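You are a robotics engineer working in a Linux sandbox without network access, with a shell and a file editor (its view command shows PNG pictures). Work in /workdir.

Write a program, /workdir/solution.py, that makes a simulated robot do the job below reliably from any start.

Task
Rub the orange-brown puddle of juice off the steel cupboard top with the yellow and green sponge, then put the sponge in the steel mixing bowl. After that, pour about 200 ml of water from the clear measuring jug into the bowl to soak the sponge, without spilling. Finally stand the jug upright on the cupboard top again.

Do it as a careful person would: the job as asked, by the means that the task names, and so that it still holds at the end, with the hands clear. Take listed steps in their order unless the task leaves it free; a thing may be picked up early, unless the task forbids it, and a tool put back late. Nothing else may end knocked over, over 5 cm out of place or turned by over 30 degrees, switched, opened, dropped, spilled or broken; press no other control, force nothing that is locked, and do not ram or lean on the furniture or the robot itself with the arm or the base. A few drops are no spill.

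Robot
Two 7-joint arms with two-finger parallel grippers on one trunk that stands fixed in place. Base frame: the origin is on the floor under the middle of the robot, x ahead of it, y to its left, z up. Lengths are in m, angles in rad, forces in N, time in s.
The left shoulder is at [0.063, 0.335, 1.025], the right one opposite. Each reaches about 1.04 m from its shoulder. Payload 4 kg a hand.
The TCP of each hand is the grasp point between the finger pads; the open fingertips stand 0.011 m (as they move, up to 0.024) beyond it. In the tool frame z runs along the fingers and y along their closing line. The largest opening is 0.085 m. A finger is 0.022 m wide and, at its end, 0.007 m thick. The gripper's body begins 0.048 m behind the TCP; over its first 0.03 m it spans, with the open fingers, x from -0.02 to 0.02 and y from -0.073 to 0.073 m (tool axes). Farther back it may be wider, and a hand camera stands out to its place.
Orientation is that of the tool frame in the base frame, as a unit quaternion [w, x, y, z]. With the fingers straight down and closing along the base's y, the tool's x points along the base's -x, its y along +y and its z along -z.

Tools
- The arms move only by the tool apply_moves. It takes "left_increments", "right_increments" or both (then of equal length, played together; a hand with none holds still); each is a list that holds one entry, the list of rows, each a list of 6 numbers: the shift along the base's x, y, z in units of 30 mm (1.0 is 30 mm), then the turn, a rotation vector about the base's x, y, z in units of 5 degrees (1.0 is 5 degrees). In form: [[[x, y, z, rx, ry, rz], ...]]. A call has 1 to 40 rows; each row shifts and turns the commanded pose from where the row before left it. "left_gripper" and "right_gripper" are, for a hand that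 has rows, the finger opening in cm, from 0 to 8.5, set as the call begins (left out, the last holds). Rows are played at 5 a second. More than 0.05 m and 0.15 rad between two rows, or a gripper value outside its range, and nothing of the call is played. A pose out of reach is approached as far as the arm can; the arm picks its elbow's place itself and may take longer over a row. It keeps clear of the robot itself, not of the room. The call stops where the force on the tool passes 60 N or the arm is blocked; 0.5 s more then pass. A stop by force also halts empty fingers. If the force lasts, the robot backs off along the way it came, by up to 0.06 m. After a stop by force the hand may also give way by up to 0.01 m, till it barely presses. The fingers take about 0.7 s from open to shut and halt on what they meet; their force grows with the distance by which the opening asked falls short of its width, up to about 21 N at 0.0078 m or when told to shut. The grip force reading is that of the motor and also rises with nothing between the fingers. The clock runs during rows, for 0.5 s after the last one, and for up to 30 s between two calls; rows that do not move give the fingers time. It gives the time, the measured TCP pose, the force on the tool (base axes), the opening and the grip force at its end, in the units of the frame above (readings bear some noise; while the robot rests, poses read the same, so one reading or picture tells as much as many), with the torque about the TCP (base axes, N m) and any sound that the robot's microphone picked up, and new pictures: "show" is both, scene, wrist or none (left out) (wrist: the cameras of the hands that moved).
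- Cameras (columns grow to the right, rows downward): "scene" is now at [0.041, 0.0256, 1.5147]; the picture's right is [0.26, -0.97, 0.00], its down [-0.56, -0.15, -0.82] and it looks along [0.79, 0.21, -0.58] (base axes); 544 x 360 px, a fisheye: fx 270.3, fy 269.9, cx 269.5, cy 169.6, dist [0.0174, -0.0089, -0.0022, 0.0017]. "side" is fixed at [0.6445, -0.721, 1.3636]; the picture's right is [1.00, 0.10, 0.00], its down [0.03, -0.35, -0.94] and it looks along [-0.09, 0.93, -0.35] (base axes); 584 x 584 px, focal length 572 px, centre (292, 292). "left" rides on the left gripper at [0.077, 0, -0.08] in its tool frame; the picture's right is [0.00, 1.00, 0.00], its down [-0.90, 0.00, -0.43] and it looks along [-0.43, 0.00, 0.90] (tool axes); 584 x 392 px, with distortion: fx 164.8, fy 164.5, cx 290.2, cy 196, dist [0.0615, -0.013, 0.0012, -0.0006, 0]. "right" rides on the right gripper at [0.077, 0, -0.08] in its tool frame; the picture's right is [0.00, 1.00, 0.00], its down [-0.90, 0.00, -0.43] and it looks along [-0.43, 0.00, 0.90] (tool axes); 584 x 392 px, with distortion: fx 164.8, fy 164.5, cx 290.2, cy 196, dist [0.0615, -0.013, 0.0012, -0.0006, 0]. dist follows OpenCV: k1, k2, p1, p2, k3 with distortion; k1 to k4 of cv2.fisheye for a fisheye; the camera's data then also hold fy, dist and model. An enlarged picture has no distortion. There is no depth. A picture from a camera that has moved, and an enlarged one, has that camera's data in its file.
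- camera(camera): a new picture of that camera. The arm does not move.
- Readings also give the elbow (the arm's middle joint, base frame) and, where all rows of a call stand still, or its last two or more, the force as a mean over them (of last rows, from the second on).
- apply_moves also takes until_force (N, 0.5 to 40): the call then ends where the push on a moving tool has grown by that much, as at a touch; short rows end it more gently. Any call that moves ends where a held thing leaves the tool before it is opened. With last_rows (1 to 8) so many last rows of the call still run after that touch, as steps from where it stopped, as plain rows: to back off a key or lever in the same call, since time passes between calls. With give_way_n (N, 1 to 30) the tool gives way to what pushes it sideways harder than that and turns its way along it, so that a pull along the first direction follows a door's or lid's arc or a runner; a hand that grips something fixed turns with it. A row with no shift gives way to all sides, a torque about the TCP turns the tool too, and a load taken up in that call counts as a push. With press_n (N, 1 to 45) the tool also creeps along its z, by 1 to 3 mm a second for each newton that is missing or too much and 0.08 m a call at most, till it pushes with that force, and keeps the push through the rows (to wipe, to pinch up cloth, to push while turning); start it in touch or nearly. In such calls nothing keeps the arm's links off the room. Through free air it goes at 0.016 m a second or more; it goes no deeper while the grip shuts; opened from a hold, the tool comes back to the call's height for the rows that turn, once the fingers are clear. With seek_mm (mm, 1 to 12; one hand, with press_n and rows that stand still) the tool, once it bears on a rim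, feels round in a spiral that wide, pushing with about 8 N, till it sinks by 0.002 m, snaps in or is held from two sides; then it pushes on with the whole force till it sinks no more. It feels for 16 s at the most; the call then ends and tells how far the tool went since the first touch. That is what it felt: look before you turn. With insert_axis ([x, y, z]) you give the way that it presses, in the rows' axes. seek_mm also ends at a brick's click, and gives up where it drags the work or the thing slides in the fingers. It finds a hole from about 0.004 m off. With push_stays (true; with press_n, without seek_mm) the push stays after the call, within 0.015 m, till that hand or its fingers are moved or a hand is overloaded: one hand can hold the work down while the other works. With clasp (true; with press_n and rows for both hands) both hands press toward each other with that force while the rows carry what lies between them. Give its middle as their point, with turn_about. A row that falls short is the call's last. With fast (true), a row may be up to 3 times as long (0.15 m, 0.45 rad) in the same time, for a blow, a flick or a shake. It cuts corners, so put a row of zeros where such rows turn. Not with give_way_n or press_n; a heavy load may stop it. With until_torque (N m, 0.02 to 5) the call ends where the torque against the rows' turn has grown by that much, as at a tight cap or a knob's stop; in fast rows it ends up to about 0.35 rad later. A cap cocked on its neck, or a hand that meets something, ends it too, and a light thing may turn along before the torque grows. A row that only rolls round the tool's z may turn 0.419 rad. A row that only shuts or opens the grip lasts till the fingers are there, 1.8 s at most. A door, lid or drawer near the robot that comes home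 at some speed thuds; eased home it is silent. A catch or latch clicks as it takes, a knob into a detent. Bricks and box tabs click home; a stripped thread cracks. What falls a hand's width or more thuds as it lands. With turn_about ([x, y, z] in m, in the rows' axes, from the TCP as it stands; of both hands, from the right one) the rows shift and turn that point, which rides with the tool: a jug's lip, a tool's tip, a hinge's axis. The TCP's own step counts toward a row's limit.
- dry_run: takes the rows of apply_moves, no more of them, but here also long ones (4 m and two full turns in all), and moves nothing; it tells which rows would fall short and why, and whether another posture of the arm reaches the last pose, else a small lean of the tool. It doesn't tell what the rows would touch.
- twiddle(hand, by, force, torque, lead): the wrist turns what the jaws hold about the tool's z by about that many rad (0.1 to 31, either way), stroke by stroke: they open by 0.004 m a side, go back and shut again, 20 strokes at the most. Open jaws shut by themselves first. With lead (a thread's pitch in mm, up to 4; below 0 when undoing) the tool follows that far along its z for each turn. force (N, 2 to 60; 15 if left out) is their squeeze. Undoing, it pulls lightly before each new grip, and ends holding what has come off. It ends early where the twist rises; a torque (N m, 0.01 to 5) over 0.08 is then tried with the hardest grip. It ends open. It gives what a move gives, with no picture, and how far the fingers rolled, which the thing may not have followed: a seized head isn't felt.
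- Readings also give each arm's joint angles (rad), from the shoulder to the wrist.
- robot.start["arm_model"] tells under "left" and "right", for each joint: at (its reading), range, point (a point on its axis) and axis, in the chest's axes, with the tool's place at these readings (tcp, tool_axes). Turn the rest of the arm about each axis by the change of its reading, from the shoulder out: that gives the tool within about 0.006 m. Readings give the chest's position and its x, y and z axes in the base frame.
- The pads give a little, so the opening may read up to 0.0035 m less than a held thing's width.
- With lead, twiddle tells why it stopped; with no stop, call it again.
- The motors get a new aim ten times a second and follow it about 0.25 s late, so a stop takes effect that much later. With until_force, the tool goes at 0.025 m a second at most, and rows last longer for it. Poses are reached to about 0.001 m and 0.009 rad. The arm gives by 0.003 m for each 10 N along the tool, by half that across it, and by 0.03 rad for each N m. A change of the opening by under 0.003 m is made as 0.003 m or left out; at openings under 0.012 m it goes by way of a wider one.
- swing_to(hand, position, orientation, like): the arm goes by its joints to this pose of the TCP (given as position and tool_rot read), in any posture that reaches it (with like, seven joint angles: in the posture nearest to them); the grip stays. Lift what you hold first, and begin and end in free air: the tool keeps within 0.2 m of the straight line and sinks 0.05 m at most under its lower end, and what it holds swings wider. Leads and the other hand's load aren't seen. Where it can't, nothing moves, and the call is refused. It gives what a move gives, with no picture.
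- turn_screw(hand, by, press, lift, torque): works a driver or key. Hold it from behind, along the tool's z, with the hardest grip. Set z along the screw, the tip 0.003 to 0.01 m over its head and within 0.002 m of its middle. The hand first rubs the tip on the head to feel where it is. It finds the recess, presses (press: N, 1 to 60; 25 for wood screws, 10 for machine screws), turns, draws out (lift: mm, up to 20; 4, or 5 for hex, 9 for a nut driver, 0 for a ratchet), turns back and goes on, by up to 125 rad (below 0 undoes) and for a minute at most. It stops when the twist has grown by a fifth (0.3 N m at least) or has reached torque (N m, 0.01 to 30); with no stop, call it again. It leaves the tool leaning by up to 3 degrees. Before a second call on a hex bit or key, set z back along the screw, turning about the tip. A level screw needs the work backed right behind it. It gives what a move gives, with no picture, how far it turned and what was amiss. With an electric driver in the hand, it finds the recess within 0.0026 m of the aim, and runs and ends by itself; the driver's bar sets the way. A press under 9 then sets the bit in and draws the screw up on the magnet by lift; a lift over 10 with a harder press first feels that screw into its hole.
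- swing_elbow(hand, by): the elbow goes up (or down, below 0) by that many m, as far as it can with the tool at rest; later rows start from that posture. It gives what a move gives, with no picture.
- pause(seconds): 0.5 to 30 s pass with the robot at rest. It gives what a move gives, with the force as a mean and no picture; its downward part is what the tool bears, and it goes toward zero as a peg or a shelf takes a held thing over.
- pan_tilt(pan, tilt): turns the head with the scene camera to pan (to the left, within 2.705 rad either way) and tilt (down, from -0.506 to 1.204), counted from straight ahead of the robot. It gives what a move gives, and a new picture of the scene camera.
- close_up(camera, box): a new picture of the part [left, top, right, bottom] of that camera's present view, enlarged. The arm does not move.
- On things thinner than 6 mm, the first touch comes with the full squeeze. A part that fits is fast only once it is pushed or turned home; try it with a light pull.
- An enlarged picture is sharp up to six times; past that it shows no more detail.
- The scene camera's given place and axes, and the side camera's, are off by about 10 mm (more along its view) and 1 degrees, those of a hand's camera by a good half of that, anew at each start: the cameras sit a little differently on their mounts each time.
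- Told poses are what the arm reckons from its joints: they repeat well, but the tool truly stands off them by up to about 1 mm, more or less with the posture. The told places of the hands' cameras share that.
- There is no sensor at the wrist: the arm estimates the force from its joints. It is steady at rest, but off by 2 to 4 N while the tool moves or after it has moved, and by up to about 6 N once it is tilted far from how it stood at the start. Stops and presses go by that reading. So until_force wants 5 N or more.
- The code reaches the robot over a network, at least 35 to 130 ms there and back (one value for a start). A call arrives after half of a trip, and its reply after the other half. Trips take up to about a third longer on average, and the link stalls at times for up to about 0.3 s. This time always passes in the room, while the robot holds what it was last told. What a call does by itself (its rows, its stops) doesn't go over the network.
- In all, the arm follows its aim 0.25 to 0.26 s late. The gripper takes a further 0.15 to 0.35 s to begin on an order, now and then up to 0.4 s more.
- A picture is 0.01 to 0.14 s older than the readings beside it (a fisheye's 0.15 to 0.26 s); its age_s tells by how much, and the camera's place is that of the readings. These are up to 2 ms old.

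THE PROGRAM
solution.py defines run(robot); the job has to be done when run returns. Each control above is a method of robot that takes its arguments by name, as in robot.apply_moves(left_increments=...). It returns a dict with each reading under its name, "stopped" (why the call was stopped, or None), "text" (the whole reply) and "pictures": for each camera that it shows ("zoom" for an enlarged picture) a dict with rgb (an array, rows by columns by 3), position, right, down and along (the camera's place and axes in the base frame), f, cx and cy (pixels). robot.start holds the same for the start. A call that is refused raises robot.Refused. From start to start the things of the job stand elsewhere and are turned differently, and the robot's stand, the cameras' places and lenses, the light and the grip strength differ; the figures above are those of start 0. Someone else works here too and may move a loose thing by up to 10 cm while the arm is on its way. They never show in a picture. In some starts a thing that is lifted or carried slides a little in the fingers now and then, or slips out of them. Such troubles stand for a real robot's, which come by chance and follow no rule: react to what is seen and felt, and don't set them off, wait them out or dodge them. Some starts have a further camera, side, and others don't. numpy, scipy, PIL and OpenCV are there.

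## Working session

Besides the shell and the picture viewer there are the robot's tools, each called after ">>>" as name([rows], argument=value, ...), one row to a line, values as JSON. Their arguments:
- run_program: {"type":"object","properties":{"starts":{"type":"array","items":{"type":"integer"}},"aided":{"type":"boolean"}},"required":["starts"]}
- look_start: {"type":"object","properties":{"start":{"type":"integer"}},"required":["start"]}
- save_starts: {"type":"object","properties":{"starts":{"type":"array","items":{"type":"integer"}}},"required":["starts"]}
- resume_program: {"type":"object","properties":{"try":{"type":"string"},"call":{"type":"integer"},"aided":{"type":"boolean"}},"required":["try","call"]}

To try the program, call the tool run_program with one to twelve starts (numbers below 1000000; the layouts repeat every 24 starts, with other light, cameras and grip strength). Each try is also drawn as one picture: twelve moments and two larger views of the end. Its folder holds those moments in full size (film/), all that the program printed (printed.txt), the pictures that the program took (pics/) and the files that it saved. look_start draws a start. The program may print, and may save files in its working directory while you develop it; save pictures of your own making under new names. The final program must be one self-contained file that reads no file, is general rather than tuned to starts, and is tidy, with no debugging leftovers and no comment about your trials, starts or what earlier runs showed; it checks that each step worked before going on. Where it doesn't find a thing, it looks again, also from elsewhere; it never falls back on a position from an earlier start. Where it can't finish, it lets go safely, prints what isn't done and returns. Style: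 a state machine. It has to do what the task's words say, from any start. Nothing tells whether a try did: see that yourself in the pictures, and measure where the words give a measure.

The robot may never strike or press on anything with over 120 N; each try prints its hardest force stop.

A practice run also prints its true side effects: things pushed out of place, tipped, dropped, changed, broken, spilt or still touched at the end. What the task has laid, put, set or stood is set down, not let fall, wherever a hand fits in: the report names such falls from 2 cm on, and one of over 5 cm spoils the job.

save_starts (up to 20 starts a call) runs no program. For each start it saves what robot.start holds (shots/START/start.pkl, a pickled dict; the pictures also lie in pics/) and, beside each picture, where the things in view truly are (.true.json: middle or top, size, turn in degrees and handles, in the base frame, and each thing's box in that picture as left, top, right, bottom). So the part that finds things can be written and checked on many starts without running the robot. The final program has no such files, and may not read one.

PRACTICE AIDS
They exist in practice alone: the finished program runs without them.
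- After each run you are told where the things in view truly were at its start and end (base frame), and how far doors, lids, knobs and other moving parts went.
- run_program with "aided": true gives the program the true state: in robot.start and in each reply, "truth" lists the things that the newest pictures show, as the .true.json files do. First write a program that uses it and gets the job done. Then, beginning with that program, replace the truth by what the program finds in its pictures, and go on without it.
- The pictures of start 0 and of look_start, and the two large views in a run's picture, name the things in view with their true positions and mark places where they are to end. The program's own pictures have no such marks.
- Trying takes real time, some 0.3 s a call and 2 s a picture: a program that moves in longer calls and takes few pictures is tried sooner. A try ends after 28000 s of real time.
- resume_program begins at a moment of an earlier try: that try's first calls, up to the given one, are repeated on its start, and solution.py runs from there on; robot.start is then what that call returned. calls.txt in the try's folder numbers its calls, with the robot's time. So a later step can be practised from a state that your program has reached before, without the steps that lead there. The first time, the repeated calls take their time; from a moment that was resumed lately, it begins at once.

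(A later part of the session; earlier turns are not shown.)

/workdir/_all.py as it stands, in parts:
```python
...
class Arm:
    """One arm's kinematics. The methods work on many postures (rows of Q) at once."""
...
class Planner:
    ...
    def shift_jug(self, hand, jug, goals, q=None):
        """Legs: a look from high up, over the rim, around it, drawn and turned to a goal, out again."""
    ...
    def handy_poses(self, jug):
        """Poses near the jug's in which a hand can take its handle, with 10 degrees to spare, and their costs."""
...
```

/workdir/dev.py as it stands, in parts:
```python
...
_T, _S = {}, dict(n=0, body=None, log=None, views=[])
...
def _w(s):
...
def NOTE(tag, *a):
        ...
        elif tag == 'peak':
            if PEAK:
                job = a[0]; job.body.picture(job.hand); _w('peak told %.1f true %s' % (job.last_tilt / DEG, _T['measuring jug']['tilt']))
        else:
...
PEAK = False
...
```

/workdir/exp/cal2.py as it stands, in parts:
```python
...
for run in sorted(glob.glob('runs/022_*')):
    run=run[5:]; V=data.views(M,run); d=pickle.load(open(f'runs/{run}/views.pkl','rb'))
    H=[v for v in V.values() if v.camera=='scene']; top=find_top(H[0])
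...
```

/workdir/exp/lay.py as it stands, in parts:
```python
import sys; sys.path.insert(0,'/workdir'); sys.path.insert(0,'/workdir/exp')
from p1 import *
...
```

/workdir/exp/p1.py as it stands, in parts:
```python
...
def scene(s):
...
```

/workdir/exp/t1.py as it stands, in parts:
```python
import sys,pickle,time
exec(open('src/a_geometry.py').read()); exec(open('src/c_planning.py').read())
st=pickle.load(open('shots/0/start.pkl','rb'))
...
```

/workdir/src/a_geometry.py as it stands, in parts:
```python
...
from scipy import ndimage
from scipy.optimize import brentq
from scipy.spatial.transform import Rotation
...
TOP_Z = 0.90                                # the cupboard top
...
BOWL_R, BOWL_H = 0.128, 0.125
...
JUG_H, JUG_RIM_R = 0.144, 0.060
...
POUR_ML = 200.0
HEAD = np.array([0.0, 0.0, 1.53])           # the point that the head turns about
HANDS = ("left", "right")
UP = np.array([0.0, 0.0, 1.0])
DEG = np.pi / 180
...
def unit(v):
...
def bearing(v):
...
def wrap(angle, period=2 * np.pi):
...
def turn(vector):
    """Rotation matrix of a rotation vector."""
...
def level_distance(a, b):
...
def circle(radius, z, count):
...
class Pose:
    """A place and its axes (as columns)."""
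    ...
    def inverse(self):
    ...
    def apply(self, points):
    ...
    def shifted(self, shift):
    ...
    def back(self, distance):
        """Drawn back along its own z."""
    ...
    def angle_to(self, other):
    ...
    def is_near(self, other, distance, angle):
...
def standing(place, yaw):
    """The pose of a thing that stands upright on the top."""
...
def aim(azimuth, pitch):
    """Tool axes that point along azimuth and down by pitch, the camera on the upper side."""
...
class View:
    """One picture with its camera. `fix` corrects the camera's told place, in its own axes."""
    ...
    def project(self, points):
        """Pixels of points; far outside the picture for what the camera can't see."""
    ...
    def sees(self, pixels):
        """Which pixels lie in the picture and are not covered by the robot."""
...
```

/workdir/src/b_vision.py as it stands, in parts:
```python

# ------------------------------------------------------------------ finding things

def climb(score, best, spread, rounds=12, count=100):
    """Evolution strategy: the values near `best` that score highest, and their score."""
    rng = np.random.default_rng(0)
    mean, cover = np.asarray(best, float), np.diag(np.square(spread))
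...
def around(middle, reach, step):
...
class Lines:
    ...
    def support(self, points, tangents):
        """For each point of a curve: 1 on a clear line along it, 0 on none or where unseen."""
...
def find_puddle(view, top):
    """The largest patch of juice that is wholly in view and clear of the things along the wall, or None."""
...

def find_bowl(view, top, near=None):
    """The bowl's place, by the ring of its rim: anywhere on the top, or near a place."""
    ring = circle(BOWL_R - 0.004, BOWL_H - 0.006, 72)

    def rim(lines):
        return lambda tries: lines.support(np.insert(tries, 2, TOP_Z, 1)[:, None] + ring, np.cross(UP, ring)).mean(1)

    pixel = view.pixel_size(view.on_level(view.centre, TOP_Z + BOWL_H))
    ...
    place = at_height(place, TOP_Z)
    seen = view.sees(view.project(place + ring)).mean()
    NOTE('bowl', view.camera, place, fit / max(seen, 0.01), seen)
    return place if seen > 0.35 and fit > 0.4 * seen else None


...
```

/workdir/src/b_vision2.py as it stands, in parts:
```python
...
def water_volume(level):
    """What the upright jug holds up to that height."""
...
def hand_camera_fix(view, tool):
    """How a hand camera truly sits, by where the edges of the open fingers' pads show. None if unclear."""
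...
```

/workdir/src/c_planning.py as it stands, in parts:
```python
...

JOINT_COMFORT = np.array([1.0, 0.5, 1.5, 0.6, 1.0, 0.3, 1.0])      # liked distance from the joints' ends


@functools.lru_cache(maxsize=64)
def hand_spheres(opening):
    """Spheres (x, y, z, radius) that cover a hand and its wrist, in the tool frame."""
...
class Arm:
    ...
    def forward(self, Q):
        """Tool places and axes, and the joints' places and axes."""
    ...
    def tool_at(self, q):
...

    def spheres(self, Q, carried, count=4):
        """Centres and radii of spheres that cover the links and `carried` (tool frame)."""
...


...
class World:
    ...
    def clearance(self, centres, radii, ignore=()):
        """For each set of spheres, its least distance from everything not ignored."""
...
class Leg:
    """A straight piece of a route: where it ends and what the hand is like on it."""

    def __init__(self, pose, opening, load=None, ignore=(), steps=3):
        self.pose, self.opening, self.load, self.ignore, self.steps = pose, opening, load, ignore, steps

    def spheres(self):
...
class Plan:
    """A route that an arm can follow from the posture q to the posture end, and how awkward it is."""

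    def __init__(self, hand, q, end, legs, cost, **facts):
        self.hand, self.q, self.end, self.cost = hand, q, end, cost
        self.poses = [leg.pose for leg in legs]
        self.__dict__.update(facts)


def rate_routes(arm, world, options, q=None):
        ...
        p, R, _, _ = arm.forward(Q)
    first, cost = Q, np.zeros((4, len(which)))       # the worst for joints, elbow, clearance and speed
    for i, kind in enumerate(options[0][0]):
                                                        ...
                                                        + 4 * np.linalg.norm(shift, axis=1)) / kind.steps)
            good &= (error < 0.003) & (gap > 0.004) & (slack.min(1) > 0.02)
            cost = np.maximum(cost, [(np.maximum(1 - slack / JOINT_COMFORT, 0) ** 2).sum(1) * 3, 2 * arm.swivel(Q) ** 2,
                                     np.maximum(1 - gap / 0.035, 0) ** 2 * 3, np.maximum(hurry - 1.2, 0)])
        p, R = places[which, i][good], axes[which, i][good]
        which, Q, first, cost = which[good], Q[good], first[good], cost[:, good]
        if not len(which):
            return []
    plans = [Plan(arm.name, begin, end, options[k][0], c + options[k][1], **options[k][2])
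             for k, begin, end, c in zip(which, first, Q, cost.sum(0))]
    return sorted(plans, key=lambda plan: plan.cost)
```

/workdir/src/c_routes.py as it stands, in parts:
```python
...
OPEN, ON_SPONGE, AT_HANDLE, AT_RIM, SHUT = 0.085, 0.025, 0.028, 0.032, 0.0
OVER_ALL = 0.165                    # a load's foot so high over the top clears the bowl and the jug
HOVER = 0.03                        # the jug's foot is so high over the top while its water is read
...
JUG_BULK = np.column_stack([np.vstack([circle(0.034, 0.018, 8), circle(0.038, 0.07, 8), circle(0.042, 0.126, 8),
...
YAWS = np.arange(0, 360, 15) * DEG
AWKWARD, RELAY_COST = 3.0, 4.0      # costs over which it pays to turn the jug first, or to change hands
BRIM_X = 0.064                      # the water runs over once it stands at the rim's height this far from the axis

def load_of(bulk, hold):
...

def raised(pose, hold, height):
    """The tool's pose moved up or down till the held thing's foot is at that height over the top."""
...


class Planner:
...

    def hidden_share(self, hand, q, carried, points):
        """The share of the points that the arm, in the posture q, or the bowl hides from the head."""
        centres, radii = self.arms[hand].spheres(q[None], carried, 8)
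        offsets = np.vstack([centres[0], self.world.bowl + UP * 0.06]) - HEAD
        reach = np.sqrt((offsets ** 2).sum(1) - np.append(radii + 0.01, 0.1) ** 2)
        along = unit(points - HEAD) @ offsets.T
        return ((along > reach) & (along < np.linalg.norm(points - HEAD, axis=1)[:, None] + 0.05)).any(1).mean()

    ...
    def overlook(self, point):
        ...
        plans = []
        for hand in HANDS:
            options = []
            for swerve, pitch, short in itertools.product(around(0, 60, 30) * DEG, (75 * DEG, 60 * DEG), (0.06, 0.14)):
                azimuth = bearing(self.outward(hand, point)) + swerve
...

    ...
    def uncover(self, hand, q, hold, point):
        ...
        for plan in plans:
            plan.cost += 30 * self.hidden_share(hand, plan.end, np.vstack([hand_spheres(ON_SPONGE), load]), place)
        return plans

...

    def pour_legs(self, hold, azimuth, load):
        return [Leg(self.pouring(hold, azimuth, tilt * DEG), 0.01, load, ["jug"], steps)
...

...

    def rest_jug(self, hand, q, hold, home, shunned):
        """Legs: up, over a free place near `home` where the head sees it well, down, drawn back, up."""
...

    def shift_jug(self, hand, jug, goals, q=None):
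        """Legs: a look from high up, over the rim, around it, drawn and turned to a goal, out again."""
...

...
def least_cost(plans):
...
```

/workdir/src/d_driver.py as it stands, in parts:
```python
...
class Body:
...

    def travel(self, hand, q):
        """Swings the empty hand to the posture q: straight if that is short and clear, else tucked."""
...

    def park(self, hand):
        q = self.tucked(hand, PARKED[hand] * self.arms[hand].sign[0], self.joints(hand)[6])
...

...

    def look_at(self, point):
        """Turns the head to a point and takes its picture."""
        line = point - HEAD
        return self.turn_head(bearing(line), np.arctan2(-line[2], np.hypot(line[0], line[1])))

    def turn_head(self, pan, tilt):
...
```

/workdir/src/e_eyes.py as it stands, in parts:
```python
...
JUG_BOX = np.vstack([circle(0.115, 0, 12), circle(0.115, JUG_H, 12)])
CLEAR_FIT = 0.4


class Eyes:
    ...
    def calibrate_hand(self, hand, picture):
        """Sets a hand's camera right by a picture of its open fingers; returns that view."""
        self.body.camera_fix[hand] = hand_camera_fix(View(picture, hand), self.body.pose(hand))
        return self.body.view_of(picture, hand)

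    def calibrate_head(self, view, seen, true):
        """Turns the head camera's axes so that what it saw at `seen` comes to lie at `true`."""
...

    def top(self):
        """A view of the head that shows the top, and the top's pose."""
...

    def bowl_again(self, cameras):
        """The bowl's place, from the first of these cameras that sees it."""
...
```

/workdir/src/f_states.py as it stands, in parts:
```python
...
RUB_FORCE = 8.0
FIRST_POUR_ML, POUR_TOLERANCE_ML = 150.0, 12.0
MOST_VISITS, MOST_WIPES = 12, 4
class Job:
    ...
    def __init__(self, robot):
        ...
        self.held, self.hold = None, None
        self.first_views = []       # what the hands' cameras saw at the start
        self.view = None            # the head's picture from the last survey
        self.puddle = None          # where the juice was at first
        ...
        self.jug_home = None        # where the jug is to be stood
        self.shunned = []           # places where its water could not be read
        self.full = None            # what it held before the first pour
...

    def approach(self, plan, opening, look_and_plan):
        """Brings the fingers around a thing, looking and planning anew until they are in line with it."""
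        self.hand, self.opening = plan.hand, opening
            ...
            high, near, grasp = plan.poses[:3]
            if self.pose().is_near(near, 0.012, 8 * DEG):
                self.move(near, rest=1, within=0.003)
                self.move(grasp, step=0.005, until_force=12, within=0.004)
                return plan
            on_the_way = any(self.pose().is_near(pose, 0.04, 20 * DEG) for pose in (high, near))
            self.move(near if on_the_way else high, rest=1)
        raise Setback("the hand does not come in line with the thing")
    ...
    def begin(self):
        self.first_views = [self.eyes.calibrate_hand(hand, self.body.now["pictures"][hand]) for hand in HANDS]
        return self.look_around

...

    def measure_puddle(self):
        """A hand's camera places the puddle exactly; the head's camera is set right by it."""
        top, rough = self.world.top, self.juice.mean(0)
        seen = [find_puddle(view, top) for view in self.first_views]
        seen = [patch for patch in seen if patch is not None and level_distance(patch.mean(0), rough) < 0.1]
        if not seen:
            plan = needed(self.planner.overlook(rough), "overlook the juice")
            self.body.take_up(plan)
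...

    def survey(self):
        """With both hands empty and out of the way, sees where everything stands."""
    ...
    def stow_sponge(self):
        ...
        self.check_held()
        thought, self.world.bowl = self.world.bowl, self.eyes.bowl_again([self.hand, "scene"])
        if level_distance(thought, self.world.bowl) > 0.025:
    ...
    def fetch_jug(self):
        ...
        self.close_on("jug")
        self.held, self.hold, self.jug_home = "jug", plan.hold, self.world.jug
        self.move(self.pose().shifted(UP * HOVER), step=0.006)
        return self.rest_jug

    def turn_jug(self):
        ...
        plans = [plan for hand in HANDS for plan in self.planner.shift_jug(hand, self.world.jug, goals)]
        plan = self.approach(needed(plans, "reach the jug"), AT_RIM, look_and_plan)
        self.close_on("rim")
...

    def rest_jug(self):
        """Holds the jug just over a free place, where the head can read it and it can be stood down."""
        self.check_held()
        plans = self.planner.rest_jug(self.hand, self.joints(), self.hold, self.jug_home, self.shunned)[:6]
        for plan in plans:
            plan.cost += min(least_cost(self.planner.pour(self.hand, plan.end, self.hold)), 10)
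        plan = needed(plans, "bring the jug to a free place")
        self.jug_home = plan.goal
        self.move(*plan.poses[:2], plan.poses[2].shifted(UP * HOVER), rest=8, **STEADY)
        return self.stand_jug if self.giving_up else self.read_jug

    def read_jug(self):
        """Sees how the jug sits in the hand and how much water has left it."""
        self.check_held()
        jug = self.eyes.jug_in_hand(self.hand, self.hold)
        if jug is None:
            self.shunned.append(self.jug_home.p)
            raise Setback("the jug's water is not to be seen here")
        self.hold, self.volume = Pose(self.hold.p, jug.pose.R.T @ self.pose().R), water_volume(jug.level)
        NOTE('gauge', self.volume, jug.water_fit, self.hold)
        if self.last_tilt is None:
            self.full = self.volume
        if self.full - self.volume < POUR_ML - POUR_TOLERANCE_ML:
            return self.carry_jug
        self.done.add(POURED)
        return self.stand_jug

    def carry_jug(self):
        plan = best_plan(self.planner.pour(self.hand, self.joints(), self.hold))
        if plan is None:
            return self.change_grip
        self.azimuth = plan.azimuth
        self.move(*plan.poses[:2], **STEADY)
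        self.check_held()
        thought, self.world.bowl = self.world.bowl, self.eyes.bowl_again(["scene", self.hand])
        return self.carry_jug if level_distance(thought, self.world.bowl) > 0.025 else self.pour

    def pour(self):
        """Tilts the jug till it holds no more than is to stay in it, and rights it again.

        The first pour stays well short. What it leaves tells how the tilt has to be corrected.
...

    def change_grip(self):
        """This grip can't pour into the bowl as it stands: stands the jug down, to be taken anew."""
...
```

```bash
cd /workdir && python - <<'E'
import re
def sub(path, old, new, count=1):
    s=open(path).read(); assert s.count(old)>=1, (path, old); 
    assert count!=1 or s.count(old)==1, ('many',path,old)
    open(path,'w').write(s.replace(old,new))
sub('src/a_geometry.py','from scipy.optimize import brentq','from scipy.optimize import brentq, least_squares')

# ---- eyes
sub('src/e_eyes.py','''        """Sets a hand's camera right by a picture of its open fingers; returns that view."""
        self.body.camera_fix[hand] = hand_camera_fix(View(picture, hand), self.body.pose(hand))
        return self.body.view_of(picture, hand)
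''','''        """Sets a hand's camera right by a picture of its open fingers."""
        self.body.camera_fix[hand] = hand_camera_fix(View(picture, hand), self.body.pose(hand))
''')
s=open('src/e_eyes.py').read()
a=s.index('    def calibrate_head'); b=s.index('    def top(self)')
s=s[:a]+'''    def calibrate_head(self, place):
        """Sets the head's camera right: the puddle, near that place, has to stay put as the head turns."""
        views = [self.body.look_at(place, *offset) for offset in HEAD_TURNS]
        patches = [find_puddle(view, self.world.top) for view in views]
        self.body.camera_fix["scene"] = head_camera_fix(place, [
            (view, patch.mean(0)) for view, patch in zip(views, patches)
            if patch is not None and level_distance(patch.mean(0), place) < 0.1])

'''+s[b:]
s=s.replace('CLEAR_FIT = 0.4\n','CLEAR_FIT = 0.4\nHEAD_TURNS = ((0, 0), (-0.8, -0.35), (-1.1, 0.3), (1.1, 0.3), (0.8, -0.35))     # they put a thing in each corner\n')
a=s.index('    def bowl_again')
s=s[:a]+'''    def bowl_again(self, hand):
        """The bowl's place, from the head or that hand's camera, whichever shows more of its rim."""
        thought = self.world.bowl
        rims = [fit_rim(view, self.world.top, thought) for view in (self.body.look_at(thought), self.body.look(hand))]
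        rims = [rim for rim in rims if rim.is_clear]
        if not rims:
            raise Setback("the bowl is not to be seen")
        return max(rims, key=lambda rim: rim.support).place
'''
open('src/e_eyes.py','w').write(s)

# ---- vision
sub('src/b_vision.py','''def find_bowl(view, top, near=None):
    """The bowl's place, by the ring of its rim: anywhere on the top, or near a place."""
    ring = circle(BOWL_R - 0.004, BOWL_H - 0.006, 72)

    def rim(lines):
        return lambda tries: lines.support(np.insert(tries, 2, TOP_Z, 1)[:, None] + ring, np.cross(UP, ring)).mean(1)
''','''class Rim:
    """The bowl's place, the share of its rim that is in view, and the share that shows as a line."""

    def __init__(self, place, seen, support):
        self.place, self.support = place, support
        self.is_clear = support > max(0.4 * seen, 0.22)


def fit_rim(view, top, near=None):
    """Fits the ring of the bowl's rim to the view: anywhere on the top, or near a place."""
    def rim(lines):
        return lambda tries: lines.support(np.insert(tries, 2, TOP_Z, 1)[:, None] + BOWL_RIM, np.cross(UP, BOWL_RIM)).mean(1)
''')
sub('src/b_vision.py','''    seen = view.sees(view.project(place + ring)).mean()
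    NOTE('bowl', view.camera, place, fit / max(seen, 0.01), seen)
    return place if seen > 0.35 and fit > 0.4 * seen else None
''','''    seen = view.sees(view.project(place + BOWL_RIM)).mean()
    NOTE('bowl', view.camera, place, fit / max(seen, 0.01), seen)
    return Rim(place, seen, fit)


def find_bowl(view, top):
    rim = fit_rim(view, top)
    return rim.place if rim.is_clear else None
''')
sub('src/b_vision.py','''# ------------------------------------------------------------------ finding things
''','''# ------------------------------------------------------------------ finding things

BOWL_RIM = circle(BOWL_R - 0.004, BOWL_H - 0.006, 72)

''')
open('src/b_vision2.py','a').write('''

def head_camera_fix(place, sights):
    """How the head's camera truly sits, by views in which one spot near `place` seemed to lie here and there."""
    def misfit(x):
        fix, spot = Pose(x[:3], turn(x[3:6])), place + [x[6], x[7], 0]
        errors = [unit((view.told * fix).inverse().apply(spot)) - unit(view.pose.inverse().apply(seen))
                  for view, seen in sights]
        return np.append(np.ravel(errors) / 0.0015, x / [0.01, 0.01, 0.02, DEG, DEG, DEG, 0.05, 0.05])

    best = least_squares(misfit, np.zeros(8), x_scale=0.01, loss="soft_l1").x
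    return Pose(best[:3], turn(best[3:6]))
''')

# ---- driver
sub('src/d_driver.py','''    def look_at(self, point):
        """Turns the head to a point and takes its picture."""
        line = point - HEAD
        return self.turn_head(bearing(line), np.arctan2(-line[2], np.hypot(line[0], line[1])))
''','''    def look_at(self, point, aside=0.0, lower=0.0):
        """Turns the head to a point, or past it by these angles, and takes its picture."""
        line = point - HEAD
        return self.turn_head(bearing(line) + aside, np.arctan2(-line[2], np.hypot(line[0], line[1])) + lower)
''')
s=open('src/d_driver.py').read()
a=s.index('    def travel'); b=s.index('    def park')
s=s[:a]+'''    def ways_up(self, hand, q):
        """Ways from the posture q to the tucked one: at once, or the arm first and then the wrist."""
        tucked = self.tucked(hand, q[0], q[6])
        return [[tucked], [np.append(tucked[:4], q[4:]), tucked]]

    def travel(self, hand, q):
        """Swings the empty hand to the posture q: straight if that is short and clear, else tucked."""
        arm, here = self.arms[hand], self.joints(hand)
        routes = [[q]] if abs(q[0] - here[0]) < 0.9 else []
        routes += [up + down[::-1] + [q] for up in self.ways_up(hand, here) for down in self.ways_up(hand, q)]
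        for route in routes:
            way = np.vstack([np.linspace(a, b, 30) for a, b in zip([here] + route, route)])
            gaps = self.world.clearance(*arm.spheres(way, hand_spheres(self.width(hand))))
            if gaps.min() > min(0.04, gaps[0], gaps[-1]) - 0.01:
                for posture in route:
                    self.swing(hand, posture)
                return
        raise Setback(f"no clear way for the {hand} arm")

'''+s[b:]
open('src/d_driver.py','w').write(s)

# ---- planning
sub('src/c_planning.py','''# liked distance from the joints' ends
''','''# liked distance from the joints' ends
ARM_KG = np.array([2.0, 2.0, 1.0])          # the arm's own mass, taken to sit at the elbow, the wrist and the tool
SHOULDER_EASY, SHOULDER_MOST = 31.5, 33.5   # in N m; with more the shoulder's motor stalls
''')
sub('src/c_planning.py','''    def spheres(self, Q, carried, count=4):''','''    def shoulder_torque(self, Q, load, kg):
        """What the second joint bears, with a load of that mass at those places."""
        p, _, points, axes = self.forward(Q)
        levers = np.stack([points[:, 3], points[:, 5], p, load], 1) - points[:, [1]]
        return 9.81 * np.abs((np.cross(levers, UP) * axes[:, [1]]).sum(-1) @ np.append(ARM_KG, kg))

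    def spheres(self, Q, carried, count=4):''')
sub('src/c_planning.py','''    def __init__(self, pose, opening, load=None, ignore=(), steps=3):
        self.pose, self.opening, self.load, self.ignore, self.steps = pose, opening, load, ignore, steps
''','''    def __init__(self, pose, opening, load=None, ignore=(), steps=3, kg=0.0):
        self.pose, self.opening, self.load, self.ignore, self.steps, self.kg = pose, opening, load, ignore, steps, kg
''')
sub('src/c_planning.py','np.zeros((4, len(which)))       # the worst for joints, elbow, clearance and speed','np.zeros((5, len(which)))       # the worst for joints, elbow, clearance, speed and torque')
sub('src/c_planning.py','''            good &= (error < 0.003) & (gap > 0.004) & (slack.min(1) > 0.02)
''','''            torque = 0 * gap
            if kind.kg:
                torque = arm.shoulder_torque(Q, centres[:, loads.shape[1] - len(kind.load):loads.shape[1]].mean(1), kind.kg)
            good &= (error < 0.003) & (gap > 0.004) & (slack.min(1) > 0.02) & (torque < SHOULDER_MOST)
''')
sub('src/c_planning.py','''np.maximum(hurry - 1.2, 0)])''','''np.maximum(hurry - 1.2, 0),
                                     0.4 * np.maximum(torque - SHOULDER_EASY, 0)])''')

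# ---- routes
sub('src/c_routes.py','''BRIM_X = 0.064''','''JUG_KG = 0.8                        # well filled
BRIM_X = 0.064''')
sub('src/c_routes.py','''def raised(pose''','''def jug_leg(pose, hold, steps):
    """A leg on which the jug is carried by its handle."""
    return Leg(pose, 0.01, load_of(JUG_BULK, hold), ["jug", "top"], steps, JUG_KG)


def raised(pose''')
s=open('src/c_routes.py').read()
a=s.index('    def pour_legs'); b=s.index('    def shift_jug')
s=s[:a]+'''    def pour_legs(self, hold, azimuth):
        return [jug_leg(self.pouring(hold, azimuth, tilt * DEG), hold, steps)
                for tilt, steps in ((0, 8), (25, 2), (45, 2), (68, 2))]

    def take_handle(self, hand, jug, q=None):
        """Legs: a look from high up, before the handle, around it, drawn off the top, up, over the bowl, tilted."""
        options = []
        for side, pitch in itertools.product((-1, 1), (22 * DEG, 30 * DEG, 37 * DEG)):
            hold = Pose([-0.096, 0, 0.105], turn([0, -0.0365, 0]) @ aim(side * np.pi / 2, pitch)).back(0.008)
            grasp, lifts = jug * hold, []
            for pull in (0.0, 0.035, 0.07):
                drawn = grasp.shifted(-pull * self.outward(hand, grasp.p))
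                legs = [Leg(grasp.back(0.12).shifted(UP * 0.085), AT_HANDLE, steps=2),
                        Leg(grasp.back(0.07), AT_HANDLE, ignore=["jug"]), Leg(grasp, AT_HANDLE, ignore=["jug"], steps=1),
                        jug_leg(drawn.shifted(UP * HOVER), hold, 1), jug_leg(drawn.shifted(UP * OVER_ALL), hold, 2)]
                lifts.append((legs, 8 * pull, dict(legs=legs, pull=pull)))
            for lift in self.rate(hand, lifts, q)[:1]:
                options += [(lift.legs + self.pour_legs(hold, azimuth),
                             3 * abs(pitch - 30 * DEG) + 0.3 * abs(wrap(azimuth - jug.yaw)) + 8 * lift.pull, dict(hold=hold))
                            for azimuth in YAWS]
        return self.rate(hand, options, q, 3.0)

    def pour(self, hand, q, hold):
        """Legs: up, over the bowl (which the head should see then), tilted."""
        up = jug_leg(raised(self.arms[hand].tool_at(q), hold, OVER_ALL), hold, 1)
        plans = self.rate(hand, [([up] + self.pour_legs(hold, azimuth), 0, dict(azimuth=azimuth)) for azimuth in YAWS], q, 0.3)
        for plan in plans:
            plan.cost += 1.5 * self.hidden_share(hand, plan.postures[1], hand_spheres(0.01), self.world.bowl + BOWL_RIM)
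        return plans

    def rest_jug(self, hand, q, hold, places, home):
        """Legs: up, over one of the places (near `home`, where the head sees it well), down, drawn back, up."""
        here, options = self.arms[hand].tool_at(q), []
        now_high = (here * hold.inverse()).p[2] - TOP_Z
        for goal, height in itertools.product(places, [OVER_ALL] + [HOVER] * bool(now_high < 2 * HOVER)):
            down = goal * hold
            legs = [jug_leg(raised(here, hold, max(height, now_high)), hold, 1), jug_leg(down.shifted(UP * height), hold, 10),
                    jug_leg(down.shifted(UP * HOVER), hold, 3), jug_leg(down, hold, 1),
                    Leg(down.back(0.07), AT_HANDLE, ignore=["jug"], steps=1),
                    Leg(down.back(0.12).shifted(UP * 0.085), AT_HANDLE, ignore=["jug"], steps=2)]
            options.append((legs, 6 * level_distance(goal.p, home.p) + 0.5 * goal.angle_to(home) + height, dict(goal=goal)))
        plans = self.rate(hand, options, q, 0.0)[:150]
        outline = np.vstack([circle(0.055, HOVER + z, 12) for z in (0, 0.06, JUG_H)])
        for plan in plans:
            plan.cost += 6 * self.hidden_share(hand, plan.postures[2], hand_spheres(0.01), plan.goal.p + outline, True)
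        return sorted(plans, key=lambda plan: plan.cost)

    def jug_places(self, home, shunned):
        """Poses on the bare top, around `home`, in which the jug may be stood."""
        places = [p for p in self.world.bare if self.world.top.inverse().apply(p)[0] > 0.14]
        places = [home.p] + sorted(places, key=lambda p: level_distance(p, home.p))[:125:5]
        return [standing(place, home.yaw + yaw) for place in places for yaw in around(0, 80, 20) * DEG
                if all(level_distance(place, p) > 0.04 for p in shunned)]

'''+s[b:]
s=s.replace('''    def hidden_share(self, hand, q, carried, points):
        """The share of the points that the arm, in the posture q, or the bowl hides from the head."""
        centres, radii = self.arms[hand].spheres(q[None], carried, 8)
        offsets = np.vstack([centres[0], self.world.bowl + UP * 0.06]) - HEAD
        reach = np.sqrt((offsets ** 2).sum(1) - np.append(radii + 0.01, 0.1) ** 2)
''','''    def hidden_share(self, hand, q, carried, points, by_bowl=False):
        """The share of the points that the arm, in the posture q, (or the bowl) hides from the head."""
        centres, radii = self.arms[hand].spheres(q[None], carried, 8)
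        offsets = np.vstack([centres[0], self.world.bowl + UP * 0.06]) - HEAD
        reach = np.sqrt((offsets ** 2).sum(1) - np.append(radii + 0.01, 0.1 * by_bowl) ** 2)
''')
s=s.replace('plan.end, np.vstack([hand_spheres(ON_SPONGE), load]), place)','plan.end, np.vstack([hand_spheres(ON_SPONGE), load]), place, True)')
open('src/c_routes.py','w').write(s)

# postures at each leg's end
sub('src/c_planning.py','''    """A route that an arm can follow from the posture q to the posture end, and how awkward it is."""

    def __init__(self, hand, q, end, legs, cost, **facts):
        self.hand, self.q, self.end, self.cost = hand, q, end, cost
        self.poses = [leg.pose for leg in legs]
''','''    """A route that an arm can follow from the posture q: where each leg ends, and how awkward it all is."""

    def __init__(self, hand, postures, poses, cost, **facts):
        self.hand, self.poses, self.cost = hand, poses, cost
        self.q, self.postures, self.end = postures[0], postures[1:], postures[-1]
''')
sub('src/c_planning.py','first, cost = Q, np.zeros','postures, cost = Q[:, None], np.zeros')
sub('src/c_planning.py','''        which, Q, first, cost = which[good], Q[good], first[good], cost[:, good]
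''','''        postures = np.concatenate([postures, Q[:, None]], 1)[good]
        which, Q, cost = which[good], Q[good], cost[:, good]
''')
sub('src/c_planning.py','''    plans = [Plan(arm.name, begin, end, options[k][0], c + options[k][1], **options[k][2])
             for k, begin, end, c in zip(which, first, Q, cost.sum(0))]''','''    plans = [Plan(arm.name, way, [leg.pose for leg in options[k][0]], c + options[k][1], **options[k][2])
             for k, way, c in zip(which, postures, cost.sum(0))]''')

# ---- states
p='src/f_states.py'
sub(p,'''        self.first_views = []       # what the hands' cameras saw at the start
''','')
sub(p,'''        self.first_views = [self.eyes.calibrate_hand(hand, self.body.now["pictures"][hand]) for hand in HANDS]
''','''        for hand in HANDS:
            self.eyes.calibrate_hand(hand, self.body.now["pictures"][hand])
''')
s=open(p).read()
a=s.index('    def measure_puddle'); b=s.index('    def survey')
s=s[:a]+'''    def measure_puddle(self):
        self.eyes.calibrate_head(self.juice.mean(0))
        self.puddle = self.juice = self.eyes.search("juice", find_puddle, self.body.look_at(self.juice.mean(0)))
        NOTE('puddle', self.puddle.mean(0), len(self.puddle))
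        return self.survey

'''+s[b:]
s=s.replace('self.eyes.bowl_again([self.hand, "scene"])','self.eyes.bowl_again(self.hand)')
s=s.replace('''    def approach(self, plan, opening, look_and_plan):
        """Brings the fingers around a thing, looking and planning anew until they are in line with it."""''','''    def approach(self, plan, opening, look_and_plan, close_look=True):
        """Brings the fingers around a thing, looking and planning anew until they are in line with it."""''')
s=s.replace('''            if self.pose().is_near(near, 0.012, 8 * DEG):
                self.move(near, rest=1, within=0.003)
''','''            last_look = near if close_look else high
            if self.pose().is_near(last_look, 0.012, 8 * DEG):
                self.move(near, rest=1, within=0.003)
''')
s=s.replace("self.move(near if on_the_way else high, rest=1)","self.move(last_look if on_the_way else high, rest=1)")
s=s.replace('''AT_RIM, look_and_plan)''','''AT_RIM, look_and_plan, close_look=False)''')
s=s.replace('''        self.held, self.hold, self.jug_home = "jug", plan.hold, self.world.jug
        self.move(self.pose().shifted(UP * HOVER), step=0.006)
''','''        self.held, self.hold = "jug", plan.hold
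        self.jug_home = standing((plan.poses[3] * plan.hold.inverse()).p, self.world.jug.yaw)
        self.move(plan.poses[3], step=0.007)
''')
a=s.index('    def rest_jug'); b=s.index('    def change_grip')
s=s[:a]+'''    def rest_jug(self):
        """Holds the jug just over a free place, where the head can read it and it can be stood down."""
        def plans_for(places):
            return self.planner.rest_jug(self.hand, self.joints(), self.hold, places, self.jug_home)[:6]

        self.check_held()
        plans = plans_for([self.jug_home] * self.home_suits) or plans_for(self.planner.jug_places(self.jug_home, self.shunned))
        for plan in plans:
            plan.cost += min(least_cost(self.planner.pour(self.hand, plan.postures[2], self.hold)), 10)
        plan = needed(plans, "bring the jug to a free place")
        self.jug_home, self.home_suits = plan.goal, False
        self.move(*plan.poses[:3], rest=8, **STEADY)
        return self.stand_jug if self.giving_up else self.read_jug

    def read_jug(self):
        """Sees how the jug sits in the hand and how much water has left it."""
        self.check_held()
        jug = self.eyes.jug_in_hand(self.hand, self.hold)
        if jug is None:
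            self.shunned.append(self.jug_home.p)
            raise Setback("the jug's water is not to be seen here")
        self.home_suits, self.volume = True, water_volume(jug.level)
        if self.last_tilt is None or abs(jug.pose.R[2, 0]) > 1.3 * DEG or jug.pose.tilt > 3 * DEG:
            self.hold = Pose(self.hold.p, jug.pose.R.T @ self.pose().R)
        if self.last_tilt is None:
            self.full = self.volume
        NOTE('gauge', self.volume, jug.water_fit, self.hold)
        if self.full - self.volume < POUR_ML - POUR_TOLERANCE_ML:
            return self.carry_jug
        self.done.add(POURED)
        return self.stand_jug

    def bowl_was_moved(self):
        thought, self.world.bowl = self.world.bowl, self.eyes.bowl_again(self.hand)
        return level_distance(thought, self.world.bowl) > 0.025

    def carry_jug(self):
        self.bowl_was_moved()
        plan = best_plan(self.planner.pour(self.hand, self.joints(), self.hold))
        if plan is None:
            return self.change_grip
        self.azimuth = plan.azimuth
        self.move(*plan.poses[:2], **STEADY)
        self.check_held()
        return self.carry_jug if self.bowl_was_moved() else self.pour

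    def pour(self):
        """Tilts the jug till it holds no more than is to stay in it, and rights it again.

        The first pour stays well short. What it leaves tells how the tilt has to be corrected.
        """
        def tilt_to(end, **options):
            begin = (self.pose() * self.hold.inverse()).tilt
            self.move(*[self.planner.pouring(self.hold, self.azimuth, tilt)
                        for tilt in np.linspace(begin, end, int(abs(end - begin) / (3 * DEG)) + 2)], **options)

        late = 0.0 if self.last_tilt is None else max(self.last_tilt - brim_tilt(self.volume), -6 * DEG)
        wanted = next(ml for ml in POUR_STAGES_ML if ml > self.full - self.volume + 30 or ml == POUR_ML)
        peak = brim_tilt(self.full - wanted) + late
        NOTE('pour', self.full, self.volume, wanted, late / DEG, peak / DEG)
        try:
            tilt_to(brim_tilt(self.volume) + late - 5 * DEG, **STEADY)
            tilt_to(peak - 1.2 * DEG, spin=0.015, rest=5)
            tilt_to(peak, spin=0.008, rest=18)
        finally:
            self.last_tilt = (self.pose() * self.hold.inverse()).tilt
            NOTE('peak', self)
            tilt_to(0.0, **STEADY)
        return self.rest_jug

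'''+s[b:]
s=s.replace('FIRST_POUR_ML, POUR_TOLERANCE_ML = 150.0, 12.0','POUR_STAGES_ML, POUR_TOLERANCE_ML = (135.0, 195.0, POUR_ML), 14.0')
s=s.replace('''        self.shunned = []  ''','''        self.home_suits = False     # whether its water was read there
        self.shunned = []  ''')
s=s.replace('''        thought, self.world.bowl = self.world.bowl, self.eyes.bowl_again(self.hand)
        if level_distance(thought, self.world.bowl) > 0.025:
            return self.go_on
''','''        if self.bowl_was_moved():
            return self.go_on
''')
open(p,'w').write(s)
sub('dev.py','''            if PEAK:
                job = a[0]; job.body.picture(job.hand); _w('peak told %.1f true %s' % (job.last_tilt / DEG, _T['measuring jug']['tilt']))''','''            _w('peak told %.2f' % (a[0].last_tilt / DEG))''')
E
cat exp/p1.py | head -40
```

```text
import sys,time; sys.path.insert(0,'/workdir')
import data,cv2,numpy as np,lib,pickle
M=data.mod(); D=data.survey(M)
from _all import *
np.set_printoptions(precision=2,suppress=True,linewidth=200)
def scene(s):
    V,T,st=D[s]; w=World(); w.top=data.top_truth(M,T['steel cupboard top']); v=V['head'][1]
    w.posts=find_posts(v,w.top); w.bowl=at_height(T['steel mixing bowl']['centre'],.9); w.jug=data.jug_truth(M,T['measuring jug'])
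    juice=find_juice(v,w.top)[0]; juice+=w.top.apply([.098,-.02,0])-juice.mean(0)
    w.bare=list(find_bare(v,w.top))+[p for p in places_on_top(w.top,.03) if level_distance(p,juice.mean(0))<.09 and on_top(w.top,p,-.08)]
    K=np.array(T['sponge']['corners'])[:,:2]; (_,_),(a,b),ang=cv2.minAreaRect((K*1000).astype(np.float32))
    sp=Sponge(standing(T['sponge']['centre'],np.radians(ang+(0 if a>b else 90))),SPONGE)
    return w,Planner({h:Arm(st,h) for h in HANDS},w),sp,juice
if __name__=='__main__':
  for s in [int(a) for a in sys.argv[1:]] or D:
    w,P,sp,juice=scene(s); t0=time.time()
    p=best_plan([P.fetch_sponge(h,sp,juice) for h in HANDS]); t1=time.time(); out=[s,len(w.posts)]
    if p:
        wp=best_plan(P.wipe(p.hand,p.end,p.hold,.09,juice)); end=wp.end if wp else p.end; so=best_plan(P.stow(p.hand,end,p.hold))
        out+=[p.hand,round(p.cost,1),'lean',round(np.pi-p.poses[2].tilt,2),'wipe',wp and round(wp.cost,1),'stow',so and round(so.cost,1)]
        if not so or so.cost>RELAY_COST: r=P.relay(p.hand,end,p.hold,SPONGE); out+=['relay',r and (round(r.cost,1),r.goal.p[:2])]
    else: out+=['NO PICK']
    t2=time.time(); j=best_plan([best_plan(P.take_handle(h,w.jug)) for h in HANDS]); out+=['| jug',j and (j.hand,round(j.cost,1))]
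    if not j or j.cost>3:
        G=P.handy_poses(w.jug); t=best_plan([best_plan(P.shift_jug(h,w.jug,G)) for h in HANDS]); out+=['turn',len(G),t and (t.hand,round(t.cost,1),round(wrap(t.goal.yaw-w.jug.yaw)/DEG),round(level_distance(t.goal.p,w.jug.p),2),round(t.hold.tilt/DEG-90))]
    print(*[str(o).replace('np.float64','') for o in out],np.diff([t0,t1,t2,time.time()]).round(0))
```

```bash
cd /workdir && python - <<'E'
s=open('exp/p1.py').read(); s=s[:s.index("if __name__")]+'''if __name__=='__main__':
  for s in [int(a) for a in sys.argv[1:]] or D:
    w,P,sp,juice=scene(s); t2=time.time(); out=[s]
    j=best_plan([p for h in HANDS for p in P.take_handle(h,w.jug)]); out+=['jug',j and (j.hand,round(j.cost,1))]
    if not j or j.cost>3:
        G=P.handy_poses(w.jug); t=best_plan([p for h in HANDS for p in P.shift_jug(h,w.jug,G)]); out+=['turn',len(G),t and (t.hand,round(t.cost,1),round(wrap(t.goal.yaw-w.jug.yaw)/DEG),round(level_distance(t.goal.p,w.jug.p),2),round(t.hold.tilt/DEG-90))]
        if t:
            w.jug=t.goal; j=best_plan([p for h in HANDS for p in P.take_handle(h,w.jug)]); out+=['then',j and (j.hand,round(j.cost,1))]
    if j:
        home=standing((j.poses[3]*j.hold.inverse()).p,w.jug.yaw); q=j.postures[3]
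        R=P.rest_jug(j.hand,q,j.hold,P.jug_places(home,[]),home)[:6]
        for r in R: r.cost+=min(least_cost(P.pour(j.hand,r.postures[2],j.hold)),10)
        r=best_plan(R); out+=['pull %.2f'%level_distance(home.p,w.jug.p),'rest',r and (round(r.cost,1),round(level_distance(r.goal.p,home.p),2),round(r.goal.angle_to(home)/DEG))]
        if r:
            o=best_plan(P.pour(j.hand,r.postures[2],j.hold)); out+=['pour',o and (round(o.cost,1),'hid %.2f'%P.hidden_share(j.hand,o.postures[1],hand_spheres(.01),w.bowl+BOWL_RIM))]
            if o:
                q=o.postures[1]; b=P.rest_jug(j.hand,q,j.hold,[r.goal],r.goal); out+=['back',b and round(b[0].cost,1)]
    print(*[str(o).replace('np.float64','') for o in out],round(time.time()-t2),flush=True)
'''
open('exp/p1.py','w').write(s)
E
timeout 560 python exp/p1.py
```

```text
0 jug None turn 9 ('left', (1.2), -30, 0.02, 50) then ('left', (0.4)) pull 0.00 rest ((7.1), 0.07, 60) pour ((1.7), 'hid 0.51') back 5.0 5
1 jug None turn 11 ('left', (3.3), 10, 0.07, 38) then ('right', (1.1)) pull 0.07 rest ((4.7), 0.08, 20) pour ((1.4), 'hid 0.62') back 2.5 4
2 jug ('right', (1.5)) pull 0.07 rest ((1.2), 0.0, 0) pour ((0.7), 'hid 0.00') back 0.7 1
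3 jug None turn 14 ('right', (5.1), 50, 0.07, 30) then ('right', (1.1)) pull 0.07 rest ((7.0), 0.06, 80) pour ((2.5), 'hid 0.96') back 3.6 4
4 jug ('right', (0.4)) pull 0.00 rest ((3.8), 0.01, 20) pour ((1.3), 'hid 0.60') back 2.3 1
5 jug ('left', (0.6)) pull 0.00 rest ((1.5), 0.0, 20) pour ((0.6), 'hid 0.00') back 1.1 1
6 jug ('left', (1.4)) pull 0.07 rest ((5.6), 0.11, 20) pour ((1.8), 'hid 0.89') back 3.2 1
7 jug ('right', (0.5)) pull 0.00 rest ((4.8), 0.15, 20) pour ((1.4), 'hid 0.75') back 2.2 1
8 jug None turn 18 ('left', (1.6), -30, 0.07, 50) then ('left', (0.5)) pull 0.00 rest ((1.5), 0.0, 20) pour ((0.6), 'hid 0.00') back 1.3 8
9 jug ('left', (0.9)) pull 0.00 rest ((1.5), 0.02, 0) pour ((0.8), 'hid 0.28') back 0.6 1
10 jug None turn 17 ('right', (1.4), -30, 0.07, 50) then ('left', (0.4)) pull 0.00 rest ((6.0), 0.0, 0) pour ((1.1), 'hid 0.47') back 5.0 9
11 jug ('right', (1.5)) pull 0.00 rest ((2.7), 0.09, 80) pour ((0.9), 'hid 0.00') back 2.4 1
12 jug None turn 8 None 4
13 jug None turn 18 ('right', (1.9), 30, 0.07, 38) then ('right', (0.5)) pull 0.00 rest ((1.8), 0.0, 40) pour ((0.4), 'hid 0.00') back 1.3 5
14 jug ('right', (1.5)) pull 0.07 rest ((2.2), 0.0, 20) pour ((1.0), 'hid 0.00') back 1.4 1
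15 jug ('right', (0.8)) pull 0.04 rest ((4.8), 0.1, 60) pour ((1.3), 'hid 0.72') back 2.4 1
16 jug None turn 22 ('right', (1.3), -30, 0.02, 50) then ('right', (0.4)) pull 0.00 rest ((4.3), 0.02, 20) pour ((1.0), 'hid 0.39') back 3.0 7
17 jug ('right', (1.1)) pull 0.00 rest ((0.7), 0.0, 20) pour ((0.3), 'hid 0.00') back 1.3 1
18 jug None turn 19 ('right', (1.9), -30, 0.07, 30) then ('right', (0.2)) pull 0.00 rest ((4.5), 0.13, 20) pour ((1.3), 'hid 0.68') back 2.3 7
20 jug ('right', (1.2)) pull 0.04 rest ((4.5), 0.09, 20) pour ((1.6), 'hid 0.69') back 2.1 1
21 jug None turn 17 ('right', (1.8), -10, 0.07, 38) then ('right', (0.6)) pull 0.03 rest ((0.7), 0.0, 0) pour ((0.3), 'hid 0.00') back 0.5 5
22 jug ('left', (1.6)) pull 0.07 rest ((1.5), 0.0, 0) pour ((0.9), 'hid 0.00') back 1.2 1
23 jug ('left', (0.5)) pull 0.00 rest ((0.9), 0.0, 0) pour ((0.5), 'hid 0.00') back 0.8 1
33 jug ('left', (0.9)) pull 0.00 rest ((1.5), 0.02, 0) pour ((0.8), 'hid 0.28') back 0.6 1
```

```bash
cd /workdir && cat > exp/p2.py <<'E'
import sys; sys.path.insert(0,'/workdir/exp')
from p1 import *
import _all,re
# torque in earlier good lifts
for run in ('017_start10','019_start9','019_start3','019_start22'):
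    d=pickle.load(open(f'runs/{run}/views.pkl','rb')); arms={h:Arm(d['start'],h) for h in HANDS}; out=[]
    for line in open(f'runs/{run}/log.txt'):
        m=re.match(r' +#(\d+) \S+ apply (\w) .* w=(\S+) .*q=\[(.*?)\](.*)',line)
        if m and 0.009<float(m[3])<0.011:
            arm=arms['left' if m[2]=='l' else 'right']; q=np.array(m[4].split(),float); t=arm.tool_at(q)
            out.append((int(m[1]),round(t.p[2],2),[round(float(arm.shoulder_torque(q[None],t.apply([0,s*0.096,0])[None],0.8)[0]),1) for s in (-1,1)]))
    print(run,str(out[:9]).replace('np.float64',''))
for s in (8,10,12,0):
    w,P,sp,juice=scene(s); print(s,w.jug.p,round(w.jug.yaw/DEG),w.bowl)
    for lim in (33.5,34.3,40):
        _all.SHOULDER_MOST=lim; j=best_plan([p for h in HANDS for p in P.take_handle(h,w.jug)]); print('  ',lim,j and (j.hand,round(j.cost,1)))
    _all.SHOULDER_MOST=33.5
E
python exp/p2.py
```

```text
017_start10 [(58, (1.0), [25.3, 26.1]), (59, (1.03), [24.9, 25.7]), (62, (1.17), [32.9, 32.6]), (63, (1.17), [32.9, 32.6]), (67, (1.24), [34.3, 33.7]), (68, (1.24), [34.7, 34.2]), (72, (1.17), [32.5, 32.1]), (75, (1.24), [33.8, 33.3]), (76, (1.24), [34.2, 33.7])]
019_start9 [(53, (1.01), [31.8, 31.1]), (54, (1.04), [31.7, 31.0]), (55, (1.04), [28.3, 27.4]), (58, (1.17), [25.1, 23.6]), (60, (1.23), [19.9, 18.7]), (61, (1.24), [17.7, 16.8]), (62, (1.16), [25.2, 23.7]), (63, (1.04), [27.7, 26.8]), (64, (1.04), [27.7, 26.8])]
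019_start3 [(76, (1.01), [34.5, 33.6]), (77, (1.03), [34.5, 33.6]), (78, (1.04), [26.2, 27.8]), (81, (1.17), [20.5, 21.4]), (83, (1.16), [20.1, 20.5]), (86, (1.17), [29.8, 31.3]), (87, (1.04), [30.1, 31.6]), (90, (1.16), [17.3, 18.2]), (91, (1.16), [20.0, 20.5])]
019_start22 [(54, (1.0), [35.5, 35.0]), (55, (1.01), [35.6, 35.1]), (56, (1.02), [35.5, 35.0]), (57, (1.02), [35.5, 35.0]), (58, (1.03), [35.8, 35.2]), (59, (1.03), [35.8, 35.2]), (60, (1.01), [36.6, 36.2]), (61, (1.04), [35.6, 34.6]), (64, (1.16), [30.6, 29.1])]
8 [ 0.85 -0.01  0.9 ] -41 [0.63 0.38 0.9 ]
   33.5 None
   34.3 ('right', np.float64(1.9))
   40 ('right', np.float64(1.9))
10 [ 0.71 -0.12  0.9 ] 118 [0.62 0.41 0.9 ]
   33.5 None
   34.3 None
   40 ('right', np.float64(2.0))
12 [ 0.93 -0.07  0.9 ] 130 [0.7  0.34 0.9 ]
   33.5 None
   34.3 ('right', np.float64(4.0))
   40 ('right', np.float64(4.0))
0 [0.86 0.19 0.9 ] 130 [0.56 0.22 0.9 ]
   33.5 None
   34.3 ('right', np.float64(2.2))
   40 ('right', np.float64(2.2))
```

```bash
cd /workdir && cat > exp/p3.py <<'E'
import sys; sys.path.insert(0,'/workdir/exp')
from p1 import *
outline = np.vstack([circle(0.055, HOVER + z, 12) for z in (0, 0.06, JUG_H)])
for s in (0,3,4,6,7,10,16,18):
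    w,P,sp,juice=scene(s)
    j=best_plan([p for h in HANDS for p in P.take_handle(h,w.jug)])
    if not j:
        G=P.handy_poses(w.jug); t=best_plan([p for h in HANDS for p in P.shift_jug(h,w.jug,G)]); w.jug=t.goal; j=best_plan([p for h in HANDS for p in P.take_handle(h,w.jug)])
    home=standing((j.poses[3]*j.hold.inverse()).p,w.jug.yaw); q=j.postures[3]
    print(s,j.hand,'home',home.p[:2],round(home.yaw/DEG),'side',np.sign(j.hold.R[1,2]),'bowl',w.bowl[:2])
    for name,places in (('home',[home]),('near',P.jug_places(home,[])),('all',[standing(p,y) for p in w.bare[::6] if w.top.inverse().apply(p)[0]>.14 for y in YAWS[::2]])):
        R=P.rest_jug(j.hand,q,j.hold,places,home)
        if R:
            r=R[0]; print('    ',name,len(places),len(R),'cost %.1f'%r.cost,r.goal.p[:2],round(r.goal.yaw/DEG),'hidden %.2f %.2f'%tuple(P.hidden_share(j.hand,r.postures[2],hand_spheres(0.01),r.goal.p+outline,b) for b in (True,False)),'pour %.1f'%least_cost(P.pour(j.hand,r.postures[2],j.hold)))
E
python exp/p3.py; grep -E '^jug scene' runs/019_start3/log.txt | tail -n +4 | head -3 | cut -c1-120
```

```text
0 left home [0.84 0.19] 100 side -1.0 bowl [0.56 0.22]
     home 1 2 cost 6.1 [0.84 0.19] 100 hidden 1.00 1.00 pour 1.5
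     near 234 63 cost 5.4 [0.9  0.22] 40 hidden 0.72 0.72 pour 1.7
     all 528 63 cost 5.1 [0.87 0.28] 30 hidden 0.50 0.50 pour 1.9
3 right home [ 0.81 -0.19] -103 side 1.0 bowl [0.56 0.21]
     home 1 2 cost 6.1 [ 0.81 -0.19] -103 hidden 1.00 1.00 pour 2.1
     near 234 150 cost 4.5 [ 0.87 -0.16] -23 hidden 0.50 0.50 pour 2.5
     all 612 150 cost 4.7 [ 0.87 -0.22] -30 hidden 0.58 0.58 pour 2.5
4 right home [ 0.81 -0.12] -24 side 1.0 bowl [0.65 0.29]
     home 1 2 cost 3.7 [ 0.81 -0.12] -24 hidden 0.61 0.61 pour 1.3
     near 234 150 cost 2.5 [ 0.8  -0.13] -4 hidden 0.36 0.36 pour 1.3
     all 600 108 cost 2.5 [ 0.77 -0.1 ] 0 hidden 0.33 0.33 pour 1.3
6 left home [ 0.72 -0.1 ] 82 side -1.0 bowl [0.65 0.31]
     home 1 2 cost 4.4 [ 0.72 -0.1 ] 82 hidden 0.72 0.72 pour 1.8
     near 234 150 cost 3.8 [ 0.6  -0.11] 102 hidden 0.36 0.36 pour 1.8
     all 708 113 cost 3.8 [ 0.63 -0.17] 90 hidden 0.33 0.33 pour 2.4
7 right home [ 0.89 -0.21] -25 side 1.0 bowl [0.58 0.26]
     home 1 2 cost 3.4 [ 0.89 -0.21] -25 hidden 0.53 0.53 pour 1.6
     near 234 150 cost 3.3 [ 0.75 -0.14] -5 hidden 0.33 0.33 pour 1.4
     all 588 119 cost 3.4 [ 0.78 -0.14] 0 hidden 0.31 0.31 pour 1.4
10 left home [ 0.64 -0.12] 88 side -1.0 bowl [0.62 0.41]
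     home 1 2 cost 4.9 [ 0.64 -0.12] 88 hidden 0.81 0.81 pour 1.1
     near 234 150 cost 4.9 [ 0.64 -0.12] 88 hidden 0.81 0.81 pour 1.1
     all 564 150 cost 5.7 [ 0.6  -0.09] -30 hidden 0.22 0.22 pour 2.9
16 right home [ 0.62 -0.79] -71 side 1.0 bowl [ 0.71 -0.21]
     home 1 2 cost 3.6 [ 0.62 -0.79] -71 hidden 0.58 0.58 pour 1.1
     near 234 150 cost 2.6 [ 0.62 -0.79] -151 hidden 0.06 0.06 pour 2.5
     all 504 124 cost 2.9 [ 0.64 -0.75] -150 hidden 0.06 0.06 pour 2.6
18 right home [ 0.87 -0.1 ] -30 side 1.0 bowl [0.57 0.16]
     home 1 2 cost 4.4 [ 0.87 -0.1 ] -30 hidden 0.72 0.72 pour 1.4
     near 234 136 cost 3.2 [ 0.81 -0.22] -10 hidden 0.36 0.36 pour 1.3
     all 528 80 cost 4.1 [ 0.6  -0.07] 0 hidden 0.33 0.33 pour 1.3
jug scene [ 0.786 -0.245  0.925] yaw -18.1 tilt 0.1 fit 0.63 level 0.0755 (582 ml) wfit 0.77 | moved [ 2.1 -4.9 -4.5] [ 
jug scene [ 0.846 -0.274  0.925] yaw -16.4 tilt 0.3 fit 0.63 level 0.0755 (582 ml) wfit 0.78 | moved [ 3.4 -2.  -5. ] [-
jug scene [ 0.844 -0.273  0.923] yaw -16.0 tilt 0.4 fit 0.64 level 0.0756 (582 ml) wfit 0.78 | moved [ 3.1  0.  -4.6] [ 
```

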